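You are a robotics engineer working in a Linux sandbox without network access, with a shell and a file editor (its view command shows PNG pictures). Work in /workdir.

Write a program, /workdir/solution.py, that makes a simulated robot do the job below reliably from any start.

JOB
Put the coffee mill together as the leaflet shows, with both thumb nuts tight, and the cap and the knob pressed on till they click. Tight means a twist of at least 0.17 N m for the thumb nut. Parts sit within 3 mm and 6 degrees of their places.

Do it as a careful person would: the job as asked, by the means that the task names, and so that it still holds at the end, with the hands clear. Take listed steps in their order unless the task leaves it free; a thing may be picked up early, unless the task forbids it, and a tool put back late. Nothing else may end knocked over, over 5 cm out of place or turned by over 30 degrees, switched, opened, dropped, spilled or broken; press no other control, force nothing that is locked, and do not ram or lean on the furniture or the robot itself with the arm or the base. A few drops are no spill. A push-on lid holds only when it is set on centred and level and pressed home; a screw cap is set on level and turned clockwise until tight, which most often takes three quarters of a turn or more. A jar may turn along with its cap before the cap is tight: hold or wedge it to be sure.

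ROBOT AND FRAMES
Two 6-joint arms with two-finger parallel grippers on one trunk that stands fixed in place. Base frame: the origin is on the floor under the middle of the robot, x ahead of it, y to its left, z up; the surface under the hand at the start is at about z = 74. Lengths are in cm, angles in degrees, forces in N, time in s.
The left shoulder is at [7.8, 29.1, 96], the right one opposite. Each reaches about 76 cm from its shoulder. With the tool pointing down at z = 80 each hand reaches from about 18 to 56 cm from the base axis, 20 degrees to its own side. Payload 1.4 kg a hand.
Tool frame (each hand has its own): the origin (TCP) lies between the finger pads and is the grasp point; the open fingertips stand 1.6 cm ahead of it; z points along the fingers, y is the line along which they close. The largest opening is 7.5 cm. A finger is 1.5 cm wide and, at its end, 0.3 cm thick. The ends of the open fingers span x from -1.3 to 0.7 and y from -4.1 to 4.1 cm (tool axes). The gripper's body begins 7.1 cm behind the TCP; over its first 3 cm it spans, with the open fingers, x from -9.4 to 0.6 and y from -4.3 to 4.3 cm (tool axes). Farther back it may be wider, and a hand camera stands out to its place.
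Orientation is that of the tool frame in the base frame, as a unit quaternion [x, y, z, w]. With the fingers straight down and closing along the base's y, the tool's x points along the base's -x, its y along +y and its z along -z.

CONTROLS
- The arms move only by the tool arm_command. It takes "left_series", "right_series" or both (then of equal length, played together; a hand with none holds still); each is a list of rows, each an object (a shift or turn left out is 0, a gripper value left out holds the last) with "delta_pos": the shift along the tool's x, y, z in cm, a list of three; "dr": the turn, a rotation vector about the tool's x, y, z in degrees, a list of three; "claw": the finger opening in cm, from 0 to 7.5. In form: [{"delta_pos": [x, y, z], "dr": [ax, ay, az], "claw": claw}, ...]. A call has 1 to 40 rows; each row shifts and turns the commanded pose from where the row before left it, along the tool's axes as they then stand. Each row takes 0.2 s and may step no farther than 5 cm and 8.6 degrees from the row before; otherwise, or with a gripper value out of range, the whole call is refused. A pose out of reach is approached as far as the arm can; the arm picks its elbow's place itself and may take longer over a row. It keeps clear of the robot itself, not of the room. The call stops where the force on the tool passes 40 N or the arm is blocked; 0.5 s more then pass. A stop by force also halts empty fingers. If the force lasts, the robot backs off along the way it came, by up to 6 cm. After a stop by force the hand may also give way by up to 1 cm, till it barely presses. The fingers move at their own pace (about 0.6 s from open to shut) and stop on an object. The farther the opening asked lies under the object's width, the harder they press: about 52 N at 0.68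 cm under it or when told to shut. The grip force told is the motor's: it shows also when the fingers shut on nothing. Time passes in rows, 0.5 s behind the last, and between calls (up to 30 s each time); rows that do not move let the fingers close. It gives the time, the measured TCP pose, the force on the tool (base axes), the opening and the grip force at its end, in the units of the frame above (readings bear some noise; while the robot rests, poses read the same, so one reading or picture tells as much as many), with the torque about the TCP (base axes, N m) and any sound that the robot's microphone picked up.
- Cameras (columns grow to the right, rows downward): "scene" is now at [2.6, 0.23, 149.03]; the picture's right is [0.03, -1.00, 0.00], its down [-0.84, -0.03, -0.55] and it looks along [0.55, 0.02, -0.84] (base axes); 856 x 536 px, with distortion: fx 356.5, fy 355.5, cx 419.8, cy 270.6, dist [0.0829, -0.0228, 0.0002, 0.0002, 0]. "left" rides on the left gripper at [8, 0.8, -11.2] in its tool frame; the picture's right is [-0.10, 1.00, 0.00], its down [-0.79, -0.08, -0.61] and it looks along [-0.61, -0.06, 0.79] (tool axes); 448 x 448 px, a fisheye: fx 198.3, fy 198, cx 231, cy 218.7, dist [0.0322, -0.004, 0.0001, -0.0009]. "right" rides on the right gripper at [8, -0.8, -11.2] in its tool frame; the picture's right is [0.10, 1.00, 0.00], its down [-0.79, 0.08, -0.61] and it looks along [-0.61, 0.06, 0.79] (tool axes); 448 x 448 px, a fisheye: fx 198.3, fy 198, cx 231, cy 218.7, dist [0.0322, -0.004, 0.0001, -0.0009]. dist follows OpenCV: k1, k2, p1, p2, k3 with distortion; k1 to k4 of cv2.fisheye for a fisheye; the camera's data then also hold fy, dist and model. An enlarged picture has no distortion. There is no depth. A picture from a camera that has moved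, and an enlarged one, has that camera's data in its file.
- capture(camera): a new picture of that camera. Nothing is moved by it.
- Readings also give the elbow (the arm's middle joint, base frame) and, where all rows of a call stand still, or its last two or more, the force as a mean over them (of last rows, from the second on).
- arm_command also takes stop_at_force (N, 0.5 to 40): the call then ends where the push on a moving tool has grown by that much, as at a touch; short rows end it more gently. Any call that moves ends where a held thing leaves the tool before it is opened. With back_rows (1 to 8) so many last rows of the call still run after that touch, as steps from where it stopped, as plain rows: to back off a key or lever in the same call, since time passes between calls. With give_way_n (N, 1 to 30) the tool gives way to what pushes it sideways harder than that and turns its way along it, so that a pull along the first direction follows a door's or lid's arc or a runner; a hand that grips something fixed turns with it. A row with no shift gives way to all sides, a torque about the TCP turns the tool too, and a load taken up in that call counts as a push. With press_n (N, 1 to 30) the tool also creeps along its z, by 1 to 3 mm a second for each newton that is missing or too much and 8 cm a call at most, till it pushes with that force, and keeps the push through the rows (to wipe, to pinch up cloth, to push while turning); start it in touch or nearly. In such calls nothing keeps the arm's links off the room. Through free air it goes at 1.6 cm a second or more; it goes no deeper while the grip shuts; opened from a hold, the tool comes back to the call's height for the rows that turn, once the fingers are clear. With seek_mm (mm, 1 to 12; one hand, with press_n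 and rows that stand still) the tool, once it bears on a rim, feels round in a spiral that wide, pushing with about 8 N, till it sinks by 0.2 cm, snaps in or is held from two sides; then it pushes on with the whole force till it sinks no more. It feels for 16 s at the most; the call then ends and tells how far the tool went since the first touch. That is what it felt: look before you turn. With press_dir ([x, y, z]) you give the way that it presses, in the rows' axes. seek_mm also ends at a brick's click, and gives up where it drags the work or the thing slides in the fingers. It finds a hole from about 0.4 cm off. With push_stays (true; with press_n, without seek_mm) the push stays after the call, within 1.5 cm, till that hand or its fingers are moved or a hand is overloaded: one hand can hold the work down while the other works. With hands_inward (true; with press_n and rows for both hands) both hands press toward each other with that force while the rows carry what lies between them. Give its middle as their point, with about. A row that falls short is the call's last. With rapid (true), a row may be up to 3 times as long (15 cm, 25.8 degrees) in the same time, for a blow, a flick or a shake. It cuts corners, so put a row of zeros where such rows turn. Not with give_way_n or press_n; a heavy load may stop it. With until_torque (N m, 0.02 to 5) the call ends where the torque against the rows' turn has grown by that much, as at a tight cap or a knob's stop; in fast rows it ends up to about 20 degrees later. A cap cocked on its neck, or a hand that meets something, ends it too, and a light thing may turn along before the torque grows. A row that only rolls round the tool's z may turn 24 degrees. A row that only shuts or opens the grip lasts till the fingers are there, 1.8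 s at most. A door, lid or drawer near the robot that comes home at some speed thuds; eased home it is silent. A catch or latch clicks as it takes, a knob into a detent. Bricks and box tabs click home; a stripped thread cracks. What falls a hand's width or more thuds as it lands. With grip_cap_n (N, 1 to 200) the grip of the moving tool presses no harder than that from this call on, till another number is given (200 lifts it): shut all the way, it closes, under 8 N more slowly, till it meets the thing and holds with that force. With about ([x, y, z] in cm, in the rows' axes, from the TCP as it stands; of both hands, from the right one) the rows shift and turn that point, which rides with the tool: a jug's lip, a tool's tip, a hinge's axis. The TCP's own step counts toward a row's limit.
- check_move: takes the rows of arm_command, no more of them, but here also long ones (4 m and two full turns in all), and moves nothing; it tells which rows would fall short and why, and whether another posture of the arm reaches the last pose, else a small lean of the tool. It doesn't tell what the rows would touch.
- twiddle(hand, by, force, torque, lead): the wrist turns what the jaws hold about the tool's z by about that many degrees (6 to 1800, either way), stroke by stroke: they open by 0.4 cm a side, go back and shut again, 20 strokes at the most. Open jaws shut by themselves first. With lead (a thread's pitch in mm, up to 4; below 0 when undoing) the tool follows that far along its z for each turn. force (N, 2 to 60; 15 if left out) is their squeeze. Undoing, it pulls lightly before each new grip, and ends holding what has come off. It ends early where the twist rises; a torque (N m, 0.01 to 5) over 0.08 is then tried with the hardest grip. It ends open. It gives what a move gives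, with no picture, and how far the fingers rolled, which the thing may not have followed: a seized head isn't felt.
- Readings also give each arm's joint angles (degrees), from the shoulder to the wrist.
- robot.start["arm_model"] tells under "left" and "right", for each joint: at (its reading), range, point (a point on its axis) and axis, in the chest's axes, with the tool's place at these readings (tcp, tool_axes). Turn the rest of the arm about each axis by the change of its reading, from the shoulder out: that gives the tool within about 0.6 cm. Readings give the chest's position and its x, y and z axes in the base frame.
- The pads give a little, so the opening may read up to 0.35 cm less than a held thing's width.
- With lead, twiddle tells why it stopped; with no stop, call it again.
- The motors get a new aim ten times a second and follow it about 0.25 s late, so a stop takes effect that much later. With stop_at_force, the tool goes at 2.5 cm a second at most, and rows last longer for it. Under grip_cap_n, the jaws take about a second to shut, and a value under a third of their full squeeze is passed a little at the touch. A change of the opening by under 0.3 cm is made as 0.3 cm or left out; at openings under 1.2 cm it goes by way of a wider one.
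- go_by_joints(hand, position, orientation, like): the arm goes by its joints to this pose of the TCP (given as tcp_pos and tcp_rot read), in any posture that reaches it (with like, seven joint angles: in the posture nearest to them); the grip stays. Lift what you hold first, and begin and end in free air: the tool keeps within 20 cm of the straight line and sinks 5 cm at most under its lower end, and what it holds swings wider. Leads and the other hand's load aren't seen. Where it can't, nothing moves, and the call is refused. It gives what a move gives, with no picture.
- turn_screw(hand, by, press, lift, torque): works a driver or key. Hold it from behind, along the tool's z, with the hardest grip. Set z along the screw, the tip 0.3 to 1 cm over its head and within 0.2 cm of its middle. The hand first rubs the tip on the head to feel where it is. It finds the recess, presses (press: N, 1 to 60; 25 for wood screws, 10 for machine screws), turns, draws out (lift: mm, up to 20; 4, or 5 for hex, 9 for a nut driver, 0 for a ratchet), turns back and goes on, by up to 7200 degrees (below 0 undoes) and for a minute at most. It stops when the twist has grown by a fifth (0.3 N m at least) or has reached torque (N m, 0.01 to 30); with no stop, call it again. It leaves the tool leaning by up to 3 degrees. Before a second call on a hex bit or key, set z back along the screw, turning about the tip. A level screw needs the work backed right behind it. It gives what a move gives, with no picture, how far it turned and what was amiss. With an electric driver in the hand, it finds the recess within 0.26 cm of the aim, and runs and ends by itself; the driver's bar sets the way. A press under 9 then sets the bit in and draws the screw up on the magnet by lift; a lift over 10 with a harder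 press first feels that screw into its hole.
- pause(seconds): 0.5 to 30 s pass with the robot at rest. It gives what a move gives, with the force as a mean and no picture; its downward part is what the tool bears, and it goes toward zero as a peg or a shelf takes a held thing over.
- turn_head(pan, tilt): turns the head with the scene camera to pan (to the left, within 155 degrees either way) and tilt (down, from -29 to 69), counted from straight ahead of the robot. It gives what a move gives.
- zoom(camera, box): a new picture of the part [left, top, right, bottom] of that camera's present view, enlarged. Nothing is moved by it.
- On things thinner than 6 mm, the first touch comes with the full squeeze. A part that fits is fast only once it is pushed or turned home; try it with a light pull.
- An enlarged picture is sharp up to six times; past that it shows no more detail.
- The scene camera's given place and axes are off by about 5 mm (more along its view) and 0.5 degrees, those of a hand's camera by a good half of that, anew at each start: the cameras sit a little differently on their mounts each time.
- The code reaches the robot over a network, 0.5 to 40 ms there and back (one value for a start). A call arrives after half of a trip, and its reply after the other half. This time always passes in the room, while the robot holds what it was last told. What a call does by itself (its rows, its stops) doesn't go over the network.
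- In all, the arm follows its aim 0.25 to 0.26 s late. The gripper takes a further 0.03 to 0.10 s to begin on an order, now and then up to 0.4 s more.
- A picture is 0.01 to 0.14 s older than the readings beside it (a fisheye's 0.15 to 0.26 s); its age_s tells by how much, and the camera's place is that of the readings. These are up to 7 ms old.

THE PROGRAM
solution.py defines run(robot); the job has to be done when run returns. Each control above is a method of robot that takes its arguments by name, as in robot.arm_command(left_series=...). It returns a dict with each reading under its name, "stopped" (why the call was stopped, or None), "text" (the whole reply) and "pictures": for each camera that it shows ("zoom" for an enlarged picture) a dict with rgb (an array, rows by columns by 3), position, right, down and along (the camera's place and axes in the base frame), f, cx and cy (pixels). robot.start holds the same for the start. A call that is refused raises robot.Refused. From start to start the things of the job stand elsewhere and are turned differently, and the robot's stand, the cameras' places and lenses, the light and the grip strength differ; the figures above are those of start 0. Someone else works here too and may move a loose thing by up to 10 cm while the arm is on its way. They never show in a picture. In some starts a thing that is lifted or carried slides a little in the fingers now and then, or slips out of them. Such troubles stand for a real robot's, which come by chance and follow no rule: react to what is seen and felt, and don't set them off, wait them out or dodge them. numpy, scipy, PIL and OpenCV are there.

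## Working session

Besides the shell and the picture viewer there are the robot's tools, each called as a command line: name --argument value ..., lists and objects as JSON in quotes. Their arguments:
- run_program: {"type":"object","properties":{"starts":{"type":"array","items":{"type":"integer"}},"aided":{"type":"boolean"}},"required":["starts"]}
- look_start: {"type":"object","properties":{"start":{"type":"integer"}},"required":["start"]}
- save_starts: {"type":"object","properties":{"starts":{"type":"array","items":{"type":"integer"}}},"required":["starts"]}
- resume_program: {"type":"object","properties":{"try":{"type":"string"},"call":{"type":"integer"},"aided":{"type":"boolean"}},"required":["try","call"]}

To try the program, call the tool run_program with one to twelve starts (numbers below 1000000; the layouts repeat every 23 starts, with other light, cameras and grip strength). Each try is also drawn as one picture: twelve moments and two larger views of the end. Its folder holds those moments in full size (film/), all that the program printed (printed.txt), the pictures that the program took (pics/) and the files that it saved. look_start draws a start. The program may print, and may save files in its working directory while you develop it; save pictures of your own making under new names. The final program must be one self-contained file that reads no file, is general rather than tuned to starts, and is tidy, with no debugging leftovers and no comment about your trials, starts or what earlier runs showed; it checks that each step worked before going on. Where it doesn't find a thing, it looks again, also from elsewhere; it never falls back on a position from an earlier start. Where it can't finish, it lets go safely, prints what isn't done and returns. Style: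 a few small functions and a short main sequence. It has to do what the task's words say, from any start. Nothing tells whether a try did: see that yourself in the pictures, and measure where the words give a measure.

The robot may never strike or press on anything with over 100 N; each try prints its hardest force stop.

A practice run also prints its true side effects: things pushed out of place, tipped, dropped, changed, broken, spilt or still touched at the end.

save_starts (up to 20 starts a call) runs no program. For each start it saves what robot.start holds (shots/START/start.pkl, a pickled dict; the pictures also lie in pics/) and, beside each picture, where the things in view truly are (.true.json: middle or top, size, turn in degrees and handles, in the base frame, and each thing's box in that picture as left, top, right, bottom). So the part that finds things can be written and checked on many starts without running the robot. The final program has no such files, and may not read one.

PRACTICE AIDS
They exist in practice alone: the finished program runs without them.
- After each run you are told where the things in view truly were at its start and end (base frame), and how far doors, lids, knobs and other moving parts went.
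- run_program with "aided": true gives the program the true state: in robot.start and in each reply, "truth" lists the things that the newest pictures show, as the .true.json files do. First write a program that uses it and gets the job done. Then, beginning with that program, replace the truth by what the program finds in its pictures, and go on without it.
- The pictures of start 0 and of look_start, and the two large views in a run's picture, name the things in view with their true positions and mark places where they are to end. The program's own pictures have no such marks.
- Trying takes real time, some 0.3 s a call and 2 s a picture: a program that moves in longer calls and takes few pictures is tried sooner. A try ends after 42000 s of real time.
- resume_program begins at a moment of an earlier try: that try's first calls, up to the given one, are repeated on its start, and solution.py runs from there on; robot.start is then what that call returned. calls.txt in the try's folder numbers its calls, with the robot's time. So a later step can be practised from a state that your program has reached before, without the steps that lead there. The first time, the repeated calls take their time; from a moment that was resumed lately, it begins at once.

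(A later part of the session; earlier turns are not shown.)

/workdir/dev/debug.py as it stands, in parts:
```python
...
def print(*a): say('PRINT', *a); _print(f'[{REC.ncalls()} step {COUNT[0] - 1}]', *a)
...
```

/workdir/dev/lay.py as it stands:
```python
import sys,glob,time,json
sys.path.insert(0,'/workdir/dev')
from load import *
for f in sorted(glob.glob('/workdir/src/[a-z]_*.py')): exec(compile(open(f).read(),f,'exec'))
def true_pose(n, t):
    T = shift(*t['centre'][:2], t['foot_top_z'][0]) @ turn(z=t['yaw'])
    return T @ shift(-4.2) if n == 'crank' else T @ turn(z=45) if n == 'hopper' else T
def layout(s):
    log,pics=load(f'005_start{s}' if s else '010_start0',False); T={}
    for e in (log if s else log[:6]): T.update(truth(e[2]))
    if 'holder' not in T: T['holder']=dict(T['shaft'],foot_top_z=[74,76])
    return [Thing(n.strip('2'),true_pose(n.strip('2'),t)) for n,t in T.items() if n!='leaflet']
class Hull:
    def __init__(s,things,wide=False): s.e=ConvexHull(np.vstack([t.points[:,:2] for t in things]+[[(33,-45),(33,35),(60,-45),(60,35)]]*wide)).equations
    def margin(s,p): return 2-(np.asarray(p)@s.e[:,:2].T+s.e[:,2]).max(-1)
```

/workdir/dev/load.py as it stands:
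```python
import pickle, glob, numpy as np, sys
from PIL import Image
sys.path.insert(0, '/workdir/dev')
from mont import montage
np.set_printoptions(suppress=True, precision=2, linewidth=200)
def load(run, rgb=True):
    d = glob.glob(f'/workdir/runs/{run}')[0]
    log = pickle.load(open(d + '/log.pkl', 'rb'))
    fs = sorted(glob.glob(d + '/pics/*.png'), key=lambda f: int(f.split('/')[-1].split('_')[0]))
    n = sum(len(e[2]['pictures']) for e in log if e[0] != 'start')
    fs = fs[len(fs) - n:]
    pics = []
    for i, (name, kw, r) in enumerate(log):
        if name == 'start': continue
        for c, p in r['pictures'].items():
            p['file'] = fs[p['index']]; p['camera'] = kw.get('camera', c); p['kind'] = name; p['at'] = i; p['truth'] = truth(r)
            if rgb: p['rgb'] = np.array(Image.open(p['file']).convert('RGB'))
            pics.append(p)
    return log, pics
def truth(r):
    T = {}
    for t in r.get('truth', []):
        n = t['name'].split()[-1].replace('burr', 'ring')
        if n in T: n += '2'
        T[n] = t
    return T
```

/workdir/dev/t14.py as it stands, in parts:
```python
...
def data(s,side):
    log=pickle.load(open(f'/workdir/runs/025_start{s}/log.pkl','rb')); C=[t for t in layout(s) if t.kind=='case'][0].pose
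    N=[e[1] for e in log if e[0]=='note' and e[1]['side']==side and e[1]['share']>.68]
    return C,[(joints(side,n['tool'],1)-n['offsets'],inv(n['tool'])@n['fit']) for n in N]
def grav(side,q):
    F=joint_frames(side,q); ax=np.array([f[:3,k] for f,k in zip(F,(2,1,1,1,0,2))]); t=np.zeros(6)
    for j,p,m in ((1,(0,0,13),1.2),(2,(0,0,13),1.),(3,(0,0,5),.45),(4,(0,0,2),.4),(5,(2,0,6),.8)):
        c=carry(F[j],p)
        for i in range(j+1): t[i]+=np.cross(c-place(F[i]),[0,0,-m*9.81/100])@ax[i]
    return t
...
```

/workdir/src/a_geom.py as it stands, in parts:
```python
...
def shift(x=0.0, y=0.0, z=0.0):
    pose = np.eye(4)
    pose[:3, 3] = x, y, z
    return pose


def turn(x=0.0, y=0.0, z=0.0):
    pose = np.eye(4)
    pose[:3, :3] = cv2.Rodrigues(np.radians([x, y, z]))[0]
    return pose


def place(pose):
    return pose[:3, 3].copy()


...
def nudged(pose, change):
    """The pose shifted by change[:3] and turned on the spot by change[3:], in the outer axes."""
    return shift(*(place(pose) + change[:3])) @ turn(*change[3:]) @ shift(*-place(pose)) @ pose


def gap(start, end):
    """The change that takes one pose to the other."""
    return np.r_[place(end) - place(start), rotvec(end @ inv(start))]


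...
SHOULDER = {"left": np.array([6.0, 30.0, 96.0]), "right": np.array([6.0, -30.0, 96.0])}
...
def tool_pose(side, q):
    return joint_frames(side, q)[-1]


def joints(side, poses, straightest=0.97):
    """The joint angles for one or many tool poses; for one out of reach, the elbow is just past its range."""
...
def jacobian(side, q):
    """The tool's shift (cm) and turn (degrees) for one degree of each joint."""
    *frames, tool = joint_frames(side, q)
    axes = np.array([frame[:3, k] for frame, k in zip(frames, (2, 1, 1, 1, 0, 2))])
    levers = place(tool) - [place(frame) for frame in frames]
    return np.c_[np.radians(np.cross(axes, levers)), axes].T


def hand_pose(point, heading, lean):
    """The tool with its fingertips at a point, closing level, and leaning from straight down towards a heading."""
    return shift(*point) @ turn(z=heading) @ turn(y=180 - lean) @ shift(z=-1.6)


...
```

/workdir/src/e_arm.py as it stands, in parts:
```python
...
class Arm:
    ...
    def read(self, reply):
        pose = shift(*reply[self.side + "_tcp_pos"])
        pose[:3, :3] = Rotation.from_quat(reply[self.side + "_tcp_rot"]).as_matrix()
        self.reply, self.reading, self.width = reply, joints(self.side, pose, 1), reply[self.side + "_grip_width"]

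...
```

```bash
cd /workdir/dev; cat > t15.py <<'E'
from t14 import *
import lay
SIG=dict(off=[3]*6,case=[.06,.06,.03,.02,.02,.3],cam=[.05]*3+[.3]*3,tool=[.5]*3+[3]*3,grav=[0,1,1,4,8,10],lash=[0,1,1,1,1,1],base=[.5]*3+[1]*3,scale=[.04]*6,link=[.5,.5],focal=[.02],sq=[1]*6)
def fit(s,side,use,show=False):
    C,D=data(s,side); G=[grav(side,q) for q,_ in D]; keys=['off','case','cam']+use.split()
    def unpack(x):
        p={k:np.zeros(len(v)) for k,v in SIG.items()}; i=0
        for k in keys: n=len(SIG[k]); p[k]=x[i:i+n]*SIG[k]; i+=n
        return p
    def res(x):
        p=unpack(x); r=[]; lay.UPPER_ARM,lay.FOREARM=26.4+p['link'][0],25.224+p['link'][1]
        B=shift(*SHOULDER[side]); B=nudged(B,p['base'])@inv(B); t=p['cam']+p['tool']; E=shift(*t[:3])@turn(*t[3:]); CC=nudged(C,p['case'])
        for (q,rel),g in zip(D,G):
            d=q-[0,30,90,30,0,0]; rel=nudged(rel,np.r_[(place(rel)-[8,0,-11.2])*p['focal'],0,0,0])
            r.append(gap(B@tool_pose(side,q+p['off']+p['grav']*g+p['lash']*np.tanh(g/.03)+p['scale']*d+p['sq']*(1-np.cos(np.radians(d))))@E@rel,CC))
        lay.UPPER_ARM,lay.FOREARM=26.4,25.224
        return np.array(r)
    o=least_squares(lambda y:np.r_[(res(y)/[.06,.06,.06,.15,.15,.15]).ravel(),y],np.zeros(sum(len(SIG[k]) for k in keys)),max_nfev=6,method='trf',x_scale=10)
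    r=res(o.x); p=unpack(o.x)
    if show: print(s,side[0],round(2*o.cost),np.sqrt((r**2).mean(0)),*[f'{k}{p[k].round(3 if k in ("scale","focal") else 1).tolist()}' for k in keys if k not in('case','cam')])
    return round(2*o.cost)
if __name__=='__main__':
  for use in ('','tool','grav','lash','base','scale','link','focal','scale sq','link base','scale base','grav base'):
    print(use.ljust(12),[fit(s,side,use) for s in (4,2,6,7) for side in SHOULDER])
E
OMP_NUM_THREADS=1 python t15.py
```

```text
             [1619, 427, 329, 585, 575, 505, 307, 633]
tool         [1565, 408, 320, 578, 572, 495, 291, 628]
grav         [1153, 299, 264, 461, 483, 378, 205, 539]
lash         [1590, 373, 329, 560, 571, 491, 302, 622]
base         [478, 245, 211, 318, 420, 268, 229, 308]
scale        [941, 302, 293, 414, 489, 378, 212, 419]
link         [863, 364, 325, 546, 573, 461, 256, 610]
focal        [1603, 424, 325, 519, 548, 497, 305, 542]
scale sq     [935, 275, 260, 381, 413, 372, 205, 377]
link base    [373, 242, 202, 310, 405, 257, 223, 288]
scale base   [330, 189, 161, 221, 348, 221, 161, 189]
grav base    [414, 183, 135, 217, 362, 199, 143, 197]
```

```bash
cd /workdir/dev; cat > t16.py <<'E'
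from t15 import *
SIG['shift']=[3]*3+[1e-4]*3
import t15
for b in ([3]*3+[1e-4]*3,[3]*3+[1]*3):
  SIG['base']=b
  for use in ('base','base grav','base scale','base lash','base link','base tool','base focal'):
    print(use.ljust(12),[fit(s,side,use) for s in (4,2,6,7) for side in SHOULDER])
SIG['base']=[3]*3+[1e-4]*3
for use in ('base','base grav'): [fit(s,side,use,True) for s in (4,2,6,7) for side in SHOULDER]
E
OMP_NUM_THREADS=1 python t16.py
```

```text
base         [459, 361, 324, 332, 554, 486, 256, 416]
base grav    [394, 278, 255, 237, 460, 371, 184, 330]
base scale   [306, 285, 281, 237, 442, 375, 193, 311]
base lash    [446, 292, 324, 318, 551, 473, 248, 410]
base link    [354, 345, 314, 321, 525, 449, 246, 380]
base tool    [456, 352, 314, 329, 549, 479, 247, 408]
base focal   [362, 335, 317, 318, 526, 447, 246, 381]
base         [445, 243, 210, 308, 420, 267, 227, 300]
base grav    [385, 182, 134, 207, 361, 198, 142, 188]
base scale   [295, 188, 160, 210, 346, 220, 160, 182]
base lash    [435, 218, 210, 292, 410, 250, 206, 290]
base link    [350, 241, 201, 298, 403, 256, 223, 277]
base tool    [443, 226, 199, 304, 412, 250, 215, 283]
base focal   [360, 235, 207, 296, 401, 261, 220, 271]
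4 l 459 [0.15 0.15 0.09 0.2  0.19 0.18] off[-0.2, 0.5, -0.7, -6.2, 0.1, 0.7] base[-3.0, 0.4, 0.5, -0.0, -0.0, -0.0]
4 r 361 [0.09 0.12 0.06 0.3  0.23 0.16] off[-0.4, -0.1, 0.7, -1.9, 0.0, 2.9] base[-0.6, -0.0, 0.3, -0.0, -0.0, 0.0]
2 l 324 [0.09 0.14 0.09 0.21 0.18 0.18] off[1.6, 0.3, 0.3, 1.0, 4.2, -1.1] base[0.3, 0.3, 0.1, 0.0, -0.0, 0.0]
2 r 332 [0.09 0.06 0.1  0.24 0.27 0.19] off[0.9, 0.3, -0.1, 4.3, 1.6, 1.0] base[1.7, -0.4, -0.1, -0.0, -0.0, 0.0]
6 l 554 [0.14 0.1  0.1  0.26 0.46 0.18] off[1.1, 0.1, 0.4, 1.4, 2.2, -2.7] base[0.5, 0.2, 0.1, 0.0, -0.0, -0.0]
6 r 486 [0.11 0.14 0.12 0.26 0.26 0.24] off[0.1, 0.0, 0.9, -0.8, -1.1, -1.0] base[0.1, -0.5, 0.3, -0.0, -0.0, -0.0]
7 l 256 [0.08 0.08 0.05 0.2  0.26 0.16] off[0.2, -0.0, 0.3, -1.4, 0.6, 0.5] base[-0.5, 0.0, 0.1, 0.0, -0.0, -0.0]
7 r 416 [0.14 0.11 0.11 0.2  0.25 0.17] off[0.6, 0.0, 0.8, 3.4, 1.6, 1.6] base[1.6, -0.1, -0.1, -0.0, -0.0, 0.0]
4 l 394 [0.15 0.13 0.09 0.16 0.19 0.15] off[-0.2, -0.7, -0.5, -6.2, 0.1, 0.8] base[-2.8, 0.3, 0.3, 0.0, -0.0, 0.0] grav[0.0, 0.1, 0.0, 0.1, 0.2, 1.0]
4 r 278 [0.06 0.12 0.06 0.27 0.18 0.15] off[-0.4, -1.6, 0.7, -1.6, -0.0, 2.9] base[-0.4, 0.0, -0.1, -0.0, -0.0, 0.0] grav[-0.0, 0.1, 0.1, 0.2, -0.0, -1.2]
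2 l 255 [0.07 0.12 0.09 0.19 0.16 0.18] off[1.6, -0.8, -0.4, 1.0, 4.2, -1.1] base[0.4, 0.3, -0.0, 0.0, -0.0, 0.0] grav[-0.0, 0.0, 0.2, 0.1, 0.7, -0.4]
2 r 237 [0.06 0.08 0.07 0.24 0.19 0.18] off[0.9, -0.8, 0.3, 4.3, 1.6, 1.0] base[1.8, -0.3, -0.3, -0.0, -0.0, -0.0] grav[0.0, 0.1, -0.0, 0.3, 0.5, 0.8]
6 l 460 [0.12 0.11 0.09 0.22 0.43 0.18] off[1.1, -0.8, -0.9, 1.4, 2.1, -2.7] base[0.6, 0.1, -0.1, 0.0, -0.0, 0.0] grav[-0.0, 0.0, 0.3, 0.1, 0.3, -0.4]
6 r 371 [0.09 0.13 0.09 0.24 0.23 0.25] off[0.1, -2.0, 2.0, -0.6, -1.0, -1.0] base[0.4, -0.4, -0.1, -0.0, -0.0, -0.0] grav[0.0, 0.1, -0.1, 0.2, 0.1, 0.4]
7 l 184 [0.05 0.08 0.04 0.18 0.21 0.15] off[0.1, -1.5, 0.7, -1.0, 0.6, 0.5] base[-0.4, -0.0, -0.2, 0.0, -0.0, 0.0] grav[-0.0, 0.1, -0.0, 0.4, 0.5, -0.2]
7 r 330 [0.1  0.11 0.08 0.2  0.25 0.16] off[0.6, -1.4, 1.1, 3.5, 1.7, 1.6] base[1.8, 0.1, -0.3, -0.0, -0.0, 0.0] grav[0.0, 0.1, 0.0, 0.2, 0.4, -0.3]
```

```bash
cd /workdir/dev; python - <<'E'
s=open('t15.py').read()
s=s.replace("sq=[1]*6)","sq=[1]*6,rot=[3]*6,wrist=[1e-4]*3+[4]*3,rbase=[3]*3,rtool=[3]*3)")
s=s.replace("r.append(gap(B@tool_pose(side,q+p['off']+p['grav']*g+p['lash']*np.tanh(g/.03)+p['scale']*d+p['sq']*(1-np.cos(np.radians(d))))@E@rel,CC))",
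"""qq=q+p['off']+p['grav']*g+p['lash']*np.tanh(g/.03)+p['scale']*d+p['sq']*(1-np.cos(np.radians(d))); T=tool_pose(side,qq)
            T[:3,:3]=(turn(*p['rbase'])@tool_pose(side,qq+p['rot']+p['wrist'])@turn(*p['rtool']))[:3,:3]
            r.append(gap(B@T@E@rel,CC))""")
open('t15.py','w').write(s)
E
cat > t16.py <<'E'
from t15 import *
for use in ('rot','wrist','rbase','rtool','wrist base','wrist grav','wrist scale','wrist lash','wrist focal','wrist tool','wrist base grav'):
    print(use.ljust(15),[fit(s,side,use) for s in (4,2,6,7) for side in SHOULDER])
for use in ('wrist','wrist base grav'): [fit(s,side,use,True) for s in (4,2,6,7) for side in SHOULDER]
E
OMP_NUM_THREADS=1 python t16.py
```

```text
rot             [1522, 407, 283, 576, 533, 448, 280, 603]
wrist           [1563, 410, 302, 578, 542, 448, 280, 604]
rbase           [1587, 350, 253, 574, 484, 350, 276, 542]
rtool           [1616, 426, 328, 584, 572, 501, 306, 630]
wrist base      [477, 241, 204, 303, 419, 255, 220, 299]
wrist grav      [1141, 274, 241, 451, 453, 348, 188, 507]
wrist scale     [914, 271, 265, 410, 467, 347, 188, 399]
wrist lash      [1539, 355, 301, 553, 539, 437, 273, 596]
wrist focal     [1532, 409, 297, 508, 507, 442, 279, 519]
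wrist tool      [1505, 387, 295, 571, 539, 438, 260, 599]
wrist base grav [399, 182, 135, 216, 353, 198, 142, 194]
4 l 1563 [0.17 0.17 0.22 0.21 0.22 0.21] off[-1.6, -0.6, 0.2, -5.2, 0.2, 1.3] wrist[-0.0, 0.0, -0.0, -0.6, -0.3, -0.6]
4 r 410 [0.08 0.11 0.1  0.31 0.22 0.16] off[-0.2, -0.7, 1.1, -1.5, -0.2, 3.0] wrist[-0.0, -0.0, -0.0, -0.2, 0.3, -0.2]
2 l 302 [0.09 0.13 0.08 0.18 0.16 0.2 ] off[2.0, 0.3, 0.1, 1.3, 4.6, -1.1] wrist[0.0, 0.0, -0.0, -0.2, -0.5, 0.0]
2 r 578 [0.13 0.09 0.1  0.24 0.25 0.2 ] off[-0.3, 0.9, -1.0, 4.4, 1.4, 0.9] wrist[0.0, 0.0, 0.0, -0.0, 0.3, 0.0]
6 l 542 [0.14 0.11 0.08 0.24 0.45 0.19] off[1.5, 0.3, -0.1, 1.8, 2.7, -2.1] wrist[0.0, 0.0, 0.0, -0.2, -0.7, -0.6]
6 r 448 [0.11 0.14 0.12 0.25 0.2  0.27] off[-0.5, -0.2, 0.5, 0.0, -1.8, -0.7] wrist[0.0, -0.0, -0.0, -0.4, 0.8, -0.4]
7 l 280 [0.07 0.07 0.08 0.19 0.25 0.17] off[0.0, -0.3, 0.5, -1.0, 0.9, 0.4] wrist[-0.0, 0.0, 0.0, -0.3, -0.4, 0.2]
7 r 604 [0.15 0.15 0.1  0.23 0.18 0.16] off[-0.5, 0.6, 0.0, 3.5, 1.3, 1.7] wrist[0.0, -0.0, -0.0, -0.1, 0.5, -0.1]
4 l 399 [0.15 0.13 0.07 0.15 0.2  0.15] off[-0.6, -1.1, -1.3, -6.2, 0.2, 1.0] wrist[-0.0, 0.0, 0.0, 0.5, -0.1, -0.3] base[-2.4, 0.6, -0.2, -0.1, -0.3, -0.1] grav[0.0, 0.1, 0.2, 0.0, 0.4, 0.9]
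4 r 182 [0.05 0.09 0.04 0.23 0.16 0.13] off[-0.3, -0.3, 0.8, -1.7, -0.3, 3.2] wrist[-0.0, -0.0, 0.0, 0.1, -0.0, -0.2] base[-0.5, -0.1, -0.2, -0.0, -1.3, -0.0] grav[-0.0, 0.1, 0.0, 0.3, 0.7, 0.0]
2 l 135 [0.06 0.09 0.03 0.11 0.13 0.16] off[1.5, 0.0, 0.4, 1.1, 4.6, -1.0] wrist[0.0, -0.0, 0.0, -0.0, 0.0, -0.3] base[0.3, 0.2, -0.1, 0.2, -1.1, 0.2] grav[0.0, 0.0, 0.0, 0.3, 1.1, -0.1]
2 r 216 [0.06 0.08 0.05 0.24 0.17 0.18] off[0.5, -0.3, -0.0, 4.3, 1.3, 1.0] wrist[-0.0, -0.0, 0.0, -0.0, 0.1, 0.0] base[1.6, -0.1, -0.3, -0.1, -0.4, 0.1] grav[-0.0, 0.0, -0.0, 0.3, 0.6, 0.7]
6 l 353 [0.11 0.1  0.04 0.18 0.4  0.16] off[1.1, -1.1, -1.1, 1.7, 2.5, -2.5] wrist[0.0, 0.0, 0.0, 0.5, -0.0, -0.4] base[0.5, 0.0, -0.6, 0.4, -0.6, 0.1] grav[0.0, 0.1, 0.3, -0.0, 0.4, -0.8]
6 r 198 [0.07 0.12 0.03 0.19 0.12 0.19] off[-0.1, 0.6, 0.7, -0.6, -1.5, -1.0] wrist[-0.0, 0.0, -0.0, -0.2, 0.0, 0.0] base[0.1, -0.4, 0.0, -0.1, -1.4, -0.0] grav[0.0, 0.0, 0.0, 0.3, 0.9, -0.0]
7 l 142 [0.05 0.07 0.03 0.16 0.2  0.13] off[0.1, -0.3, 0.6, -1.0, 0.8, 0.5] wrist[-0.0, -0.0, 0.0, -0.0, -0.1, 0.1] base[-0.4, 0.1, -0.1, -0.0, -0.9, 0.0] grav[0.0, 0.1, -0.0, 0.5, 0.9, 0.3]
7 r 194 [0.09 0.08 0.05 0.14 0.16 0.18] off[0.3, 0.2, 1.5, 3.2, 1.3, 1.4] wrist[-0.0, -0.0, -0.0, -0.1, 0.2, 0.4] base[1.4, 0.2, -0.2, 0.5, -1.3, 0.0] grav[0.0, 0.1, -0.0, 0.3, 1.2, -0.0]
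```

```bash
cd /workdir/dev; cat > t17.py <<'E'
from t14 import *
import lay
SETS=[(s,side,*data(s,side)) for s in (4,2,6,7) for side in SHOULDER]
SIG=dict(off=[3]*6,case=[.04,.04,.03,.02,.02,.3],cam=[.05]*3+[.3]*3,shift=[3]*3,tilt=[1,1],grav=[1e-3,.3,.3,1,2,3],lash=[1e-3,.5,.5,.5,.5,.5],scale=[.02]*6,link=[.5,.5],focal=[.01],tool=[.5]*3+[1]*3,seen=[.3]*3+[1]*3)
IDX={}; n=0
for k,v in SIG.items(): IDX[k]=np.arange(n,n+len(v)); n+=len(v)
ALL=np.concatenate(list(SIG.values())); W=np.array([.06]*3+[.15]*3)
def res(x,side,C,D,G):
    p={k:(x*ALL)[i] for k,i in IDX.items()}; r=[]; lay.UPPER_ARM,lay.FOREARM=26.4+p['link'][0],25.224+p['link'][1]
    B=shift(*SHOULDER[side]); B=nudged(B,np.r_[p['shift'],p['tilt'],0])@inv(B); t=p['cam']+p['tool']; E=shift(*t[:3])@turn(*t[3:]); CC=nudged(C,p['case'])
    for (q,rel),g in zip(D,G):
        d=q-[0,30,90,30,0,0]; rel=nudged(rel,np.r_[(place(rel)-[8,0,-11.2])*p['focal'],0,0,0])
        r.append(gap(B@tool_pose(side,q+p['off']+p['grav']*g+p['lash']*np.tanh(g/.03)+p['scale']*d)@E@rel@shift(z=7),CC@shift(z=7)))
    lay.UPPER_ARM,lay.FOREARM=26.4,25.224
    return (np.array(r)/W).ravel()
LIN=[]
for s,side,C,D in SETS:
    G=[grav(side,q) for q,_ in D]; x=np.zeros(n); own=np.r_[IDX['off'],IDX['shift']]
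    for it in range(3):
        r=res(x,side,C,D,G); J=np.array([(res(x+1e-3*e,side,C,D,G)-r)*1e3 for e in np.eye(n)]).T
        if it<2: x[own]-=np.linalg.lstsq(J[:,own],r)[0]
    LIN.append((J,r-J@x))
def joint(own,common,show=False):
    o=np.concatenate([IDX[k] for k in ('off case cam shift '+own).split()]); c=np.concatenate([np.zeros(0,int)]+[IDX[k] for k in common.split()])
    A=np.c_[block_diag(*[J[:,o] for J,_ in LIN]),np.vstack([J[:,c] for J,_ in LIN])]; b=np.concatenate([r for _,r in LIN])
    H=A.T@A+np.eye(A.shape[1]); x=-np.linalg.solve(H,A.T@b); r=A@x+b; full=np.zeros(n); full[c]=x[len(x)-len(c):]
    print(own,'|',common,'cost',round(r@r+x@x),'evid',round(r@r+x@x+np.linalg.slogdet(H)[1]),np.sqrt((r.reshape(-1,6)**2).mean(0))*W,*[f'{k}{(full*ALL)[IDX[k]].round(3).tolist()}' for k in common.split()])
    if show:
        for i,(s,side,_,_) in enumerate(SETS):
            full=np.zeros(n); full[o]=x[i*len(o):(i+1)*len(o)]; p=full*ALL; q=joints(side,hand_pose(SHOULDER[side]+[40,0,-12],0,0))
            print('  ',s,side[0],*[f'{k}{p[IDX[k]].round(3 if k in("focal","scale") else 1).tolist()}' for k in ('off shift cam '+own).split()],'tcp err',(jacobian(side,q)@p[:6])[:3]+p[IDX['shift']])
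for own,common in (('',''),('','tilt'),('','grav'),('','scale'),('','tilt grav'),('','tilt grav lash'),('','tilt grav scale'),('','tilt grav link'),('','tilt grav focal'),('','tilt grav tool'),('tilt','tilt grav'),('focal','tilt grav'),('scale','tilt grav'),('link','tilt grav'),('grav','tilt grav')): joint(own,common)
joint('focal tilt','tilt grav',True)
E
OMP_NUM_THREADS=1 python t17.py
```

```text
 |  cost 2984 evid 3764 [0.1  0.11 0.09 0.24 0.27 0.18]
 | tilt cost 2510 evid 3304 [0.09 0.11 0.07 0.23 0.26 0.17] tilt[-0.006, -0.701]
 | grav cost 2543 evid 3360 [0.09 0.11 0.08 0.22 0.25 0.18] grav[-0.0, 0.057, 0.011, 0.24, 0.279, 0.002]
 | scale cost 2566 evid 3393 [0.08 0.11 0.08 0.23 0.25 0.18] scale[-0.002, 0.001, -0.006, -0.006, -0.002, -0.0]
 | tilt grav cost 1970 evid 2801 [0.08 0.1  0.05 0.19 0.23 0.17] tilt[0.001, -0.867] grav[-0.0, 0.053, -0.005, 0.304, 0.731, 0.2]
 | tilt grav lash cost 1957 evid 2807 [0.08 0.1  0.05 0.19 0.22 0.17] tilt[0.007, -0.868] grav[-0.0, 0.055, -0.011, 0.297, 0.627, 0.253] lash[-0.0, -0.051, 0.099, 0.049, 0.038, -0.009]
 | tilt grav scale cost 1906 evid 2776 [0.08 0.1  0.05 0.2  0.22 0.16] tilt[0.016, -0.896] grav[-0.0, 0.014, 0.046, 0.215, 0.455, -0.057] scale[-0.004, 0.001, -0.002, -0.002, -0.003, -0.0]
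 | tilt grav link cost 1943 evid 2786 [0.08 0.1  0.05 0.19 0.22 0.17] tilt[0.004, -0.855] grav[-0.0, 0.046, -0.016, 0.322, 0.768, 0.178] link[-0.079, -0.08]
 | tilt grav focal cost 1946 evid 2782 [0.08 0.1  0.05 0.19 0.23 0.17] tilt[0.003, -0.857] grav[-0.0, 0.046, -0.01, 0.3, 0.763, 0.17] focal[0.003]
 | tilt grav tool cost 1961 evid 2820 [0.08 0.1  0.05 0.19 0.23 0.17] tilt[0.003, -0.862] grav[-0.0, 0.055, -0.002, 0.282, 0.696, 0.197] tool[-0.022, 0.019, -0.057, -0.014, -0.122, 0.112]
tilt | tilt grav cost 1797 evid 2695 [0.08 0.1  0.04 0.18 0.21 0.16] tilt[0.051, -0.793] grav[-0.0, 0.052, -0.001, 0.299, 0.741, 0.183]
focal | tilt grav cost 1908 evid 2770 [0.08 0.1  0.05 0.19 0.23 0.17] tilt[0.001, -0.866] grav[-0.0, 0.046, -0.004, 0.295, 0.777, 0.167]
scale | tilt grav cost 1743 evid 2845 [0.07 0.1  0.05 0.18 0.21 0.15] tilt[-0.02, -0.857] grav[-0.0, 0.028, 0.066, 0.192, 0.46, -0.255]
link | tilt grav cost 1889 evid 2789 [0.08 0.1  0.05 0.19 0.23 0.17] tilt[0.001, -0.863] grav[-0.0, 0.046, -0.007, 0.313, 0.782, 0.168]
grav | tilt grav cost 1907 evid 2920 [0.08 0.1  0.05 0.19 0.22 0.16] tilt[-0.011, -0.84] grav[-0.0, 0.048, 0.021, 0.246, 0.636, 0.094]
focal tilt | tilt grav cost 1732 evid 2661 [0.08 0.1  0.04 0.18 0.22 0.16] tilt[0.059, -0.786] grav[-0.0, 0.044, -0.001, 0.288, 0.775, 0.152]
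   4 l off[-0.1, 0.1, -0.6, -6.3, 0.2, 0.8] shift[-3.1, 0.4, 0.6] cam[0.1, 0.0, 0.1, 0.1, -0.2, -0.1] focal[0.009] tilt[-0.2, 0.5] tcp err [-0.19  0.36  0.31]
   4 r off[-0.3, 0.4, 0.7, -1.8, -0.3, 3.0] shift[-0.6, -0.1, 0.1] cam[0.0, 0.0, -0.1, -0.1, 0.2, -0.0] focal[0.002] tilt[-0.1, -0.7] tcp err [-0.31  0.04 -0.56]
   2 l off[1.6, -0.1, 0.5, 1.1, 4.6, -1.2] shift[0.4, 0.3, -0.1] cam[0.0, 0.0, -0.1, 0.1, -0.1, -0.0] focal[0.001] tilt[0.2, -0.1] tcp err [-0.3  -0.03 -0.15]
   2 r off[0.9, -0.4, 0.1, 4.3, 1.4, 1.0] shift[1.8, -0.3, -0.3] cam[-0.0, 0.0, -0.0, -0.1, -0.1, -0.0] focal[0.0] tilt[-0.1, 0.3] tcp err [-0.03  0.    0.22]
   6 l off[1.1, -0.2, 0.4, 1.6, 2.5, -2.7] shift[0.5, 0.1, -0.2] cam[0.0, 0.0, -0.0, -0.0, -0.3, -0.1] focal[0.001] tilt[0.2, -0.1] tcp err [-0.31 -0.04 -0.06]
   6 r off[0.1, 0.4, 0.7, -0.6, -1.4, -0.9] shift[0.1, -0.5, -0.0] cam[-0.0, -0.0, -0.1, 0.1, -0.2, -0.0] focal[0.001] tilt[-0.1, -0.6] tcp err [-0.06 -0.1  -0.57]
   7 l off[0.1, -0.2, 0.3, -1.1, 0.8, 0.5] shift[-0.5, 0.0, -0.1] cam[-0.0, -0.0, -0.0, -0.1, 0.0, 0.0] focal[0.001] tilt[-0.0, 0.0] tcp err [-0.13 -0.06 -0.11]
   7 r off[0.6, -0.0, 1.0, 3.2, 1.4, 1.8] shift[1.6, -0.1, -0.1] cam[0.0, -0.0, -0.1, -0.1, -0.2, 0.0] focal[0.005] tilt[0.1, -0.2] tcp err [-0.3   0.04 -0.17]
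```

```bash
cd /workdir; ls src dev; wc src/*
```

```text
dev:
arm0.py
base0.py
bundle.py
cam.pkl
debug.py
dry.sh
ed.py
exp.py
fake.py
fing.py
fing2.py
kin.pkl
lay.py
load.py
mk.py
mk.sh
mont.py
o1.txt
o2.txt
par.json
pm.py
rec.py
stub.py
t1.py
t10.py
t11.py
t12.py
t13.py
t14.py
t15.py
t16.py
t17.py
t2.py
t3.py
t4.py
t5.py
t6.py
t7.py
t8.py
t9.py

src:
a_geom.py
b_shapes.py
c_parts.py
d_fit.py
e_arm.py
f_plan.py
h_bench.py
i_steps.py
j_main.py
  131   556  4498 src/a_geom.py
  132   840  6407 src/b_shapes.py
   76   588  4326 src/c_parts.py
  124   923  7473 src/d_fit.py
  184  1107  9567 src/e_arm.py
  330  2322 17210 src/f_plan.py
  127   619  5603 src/h_bench.py
  267  1314 11354 src/i_steps.py
   33   155  1370 src/j_main.py
 1404  8424 67808 total
```

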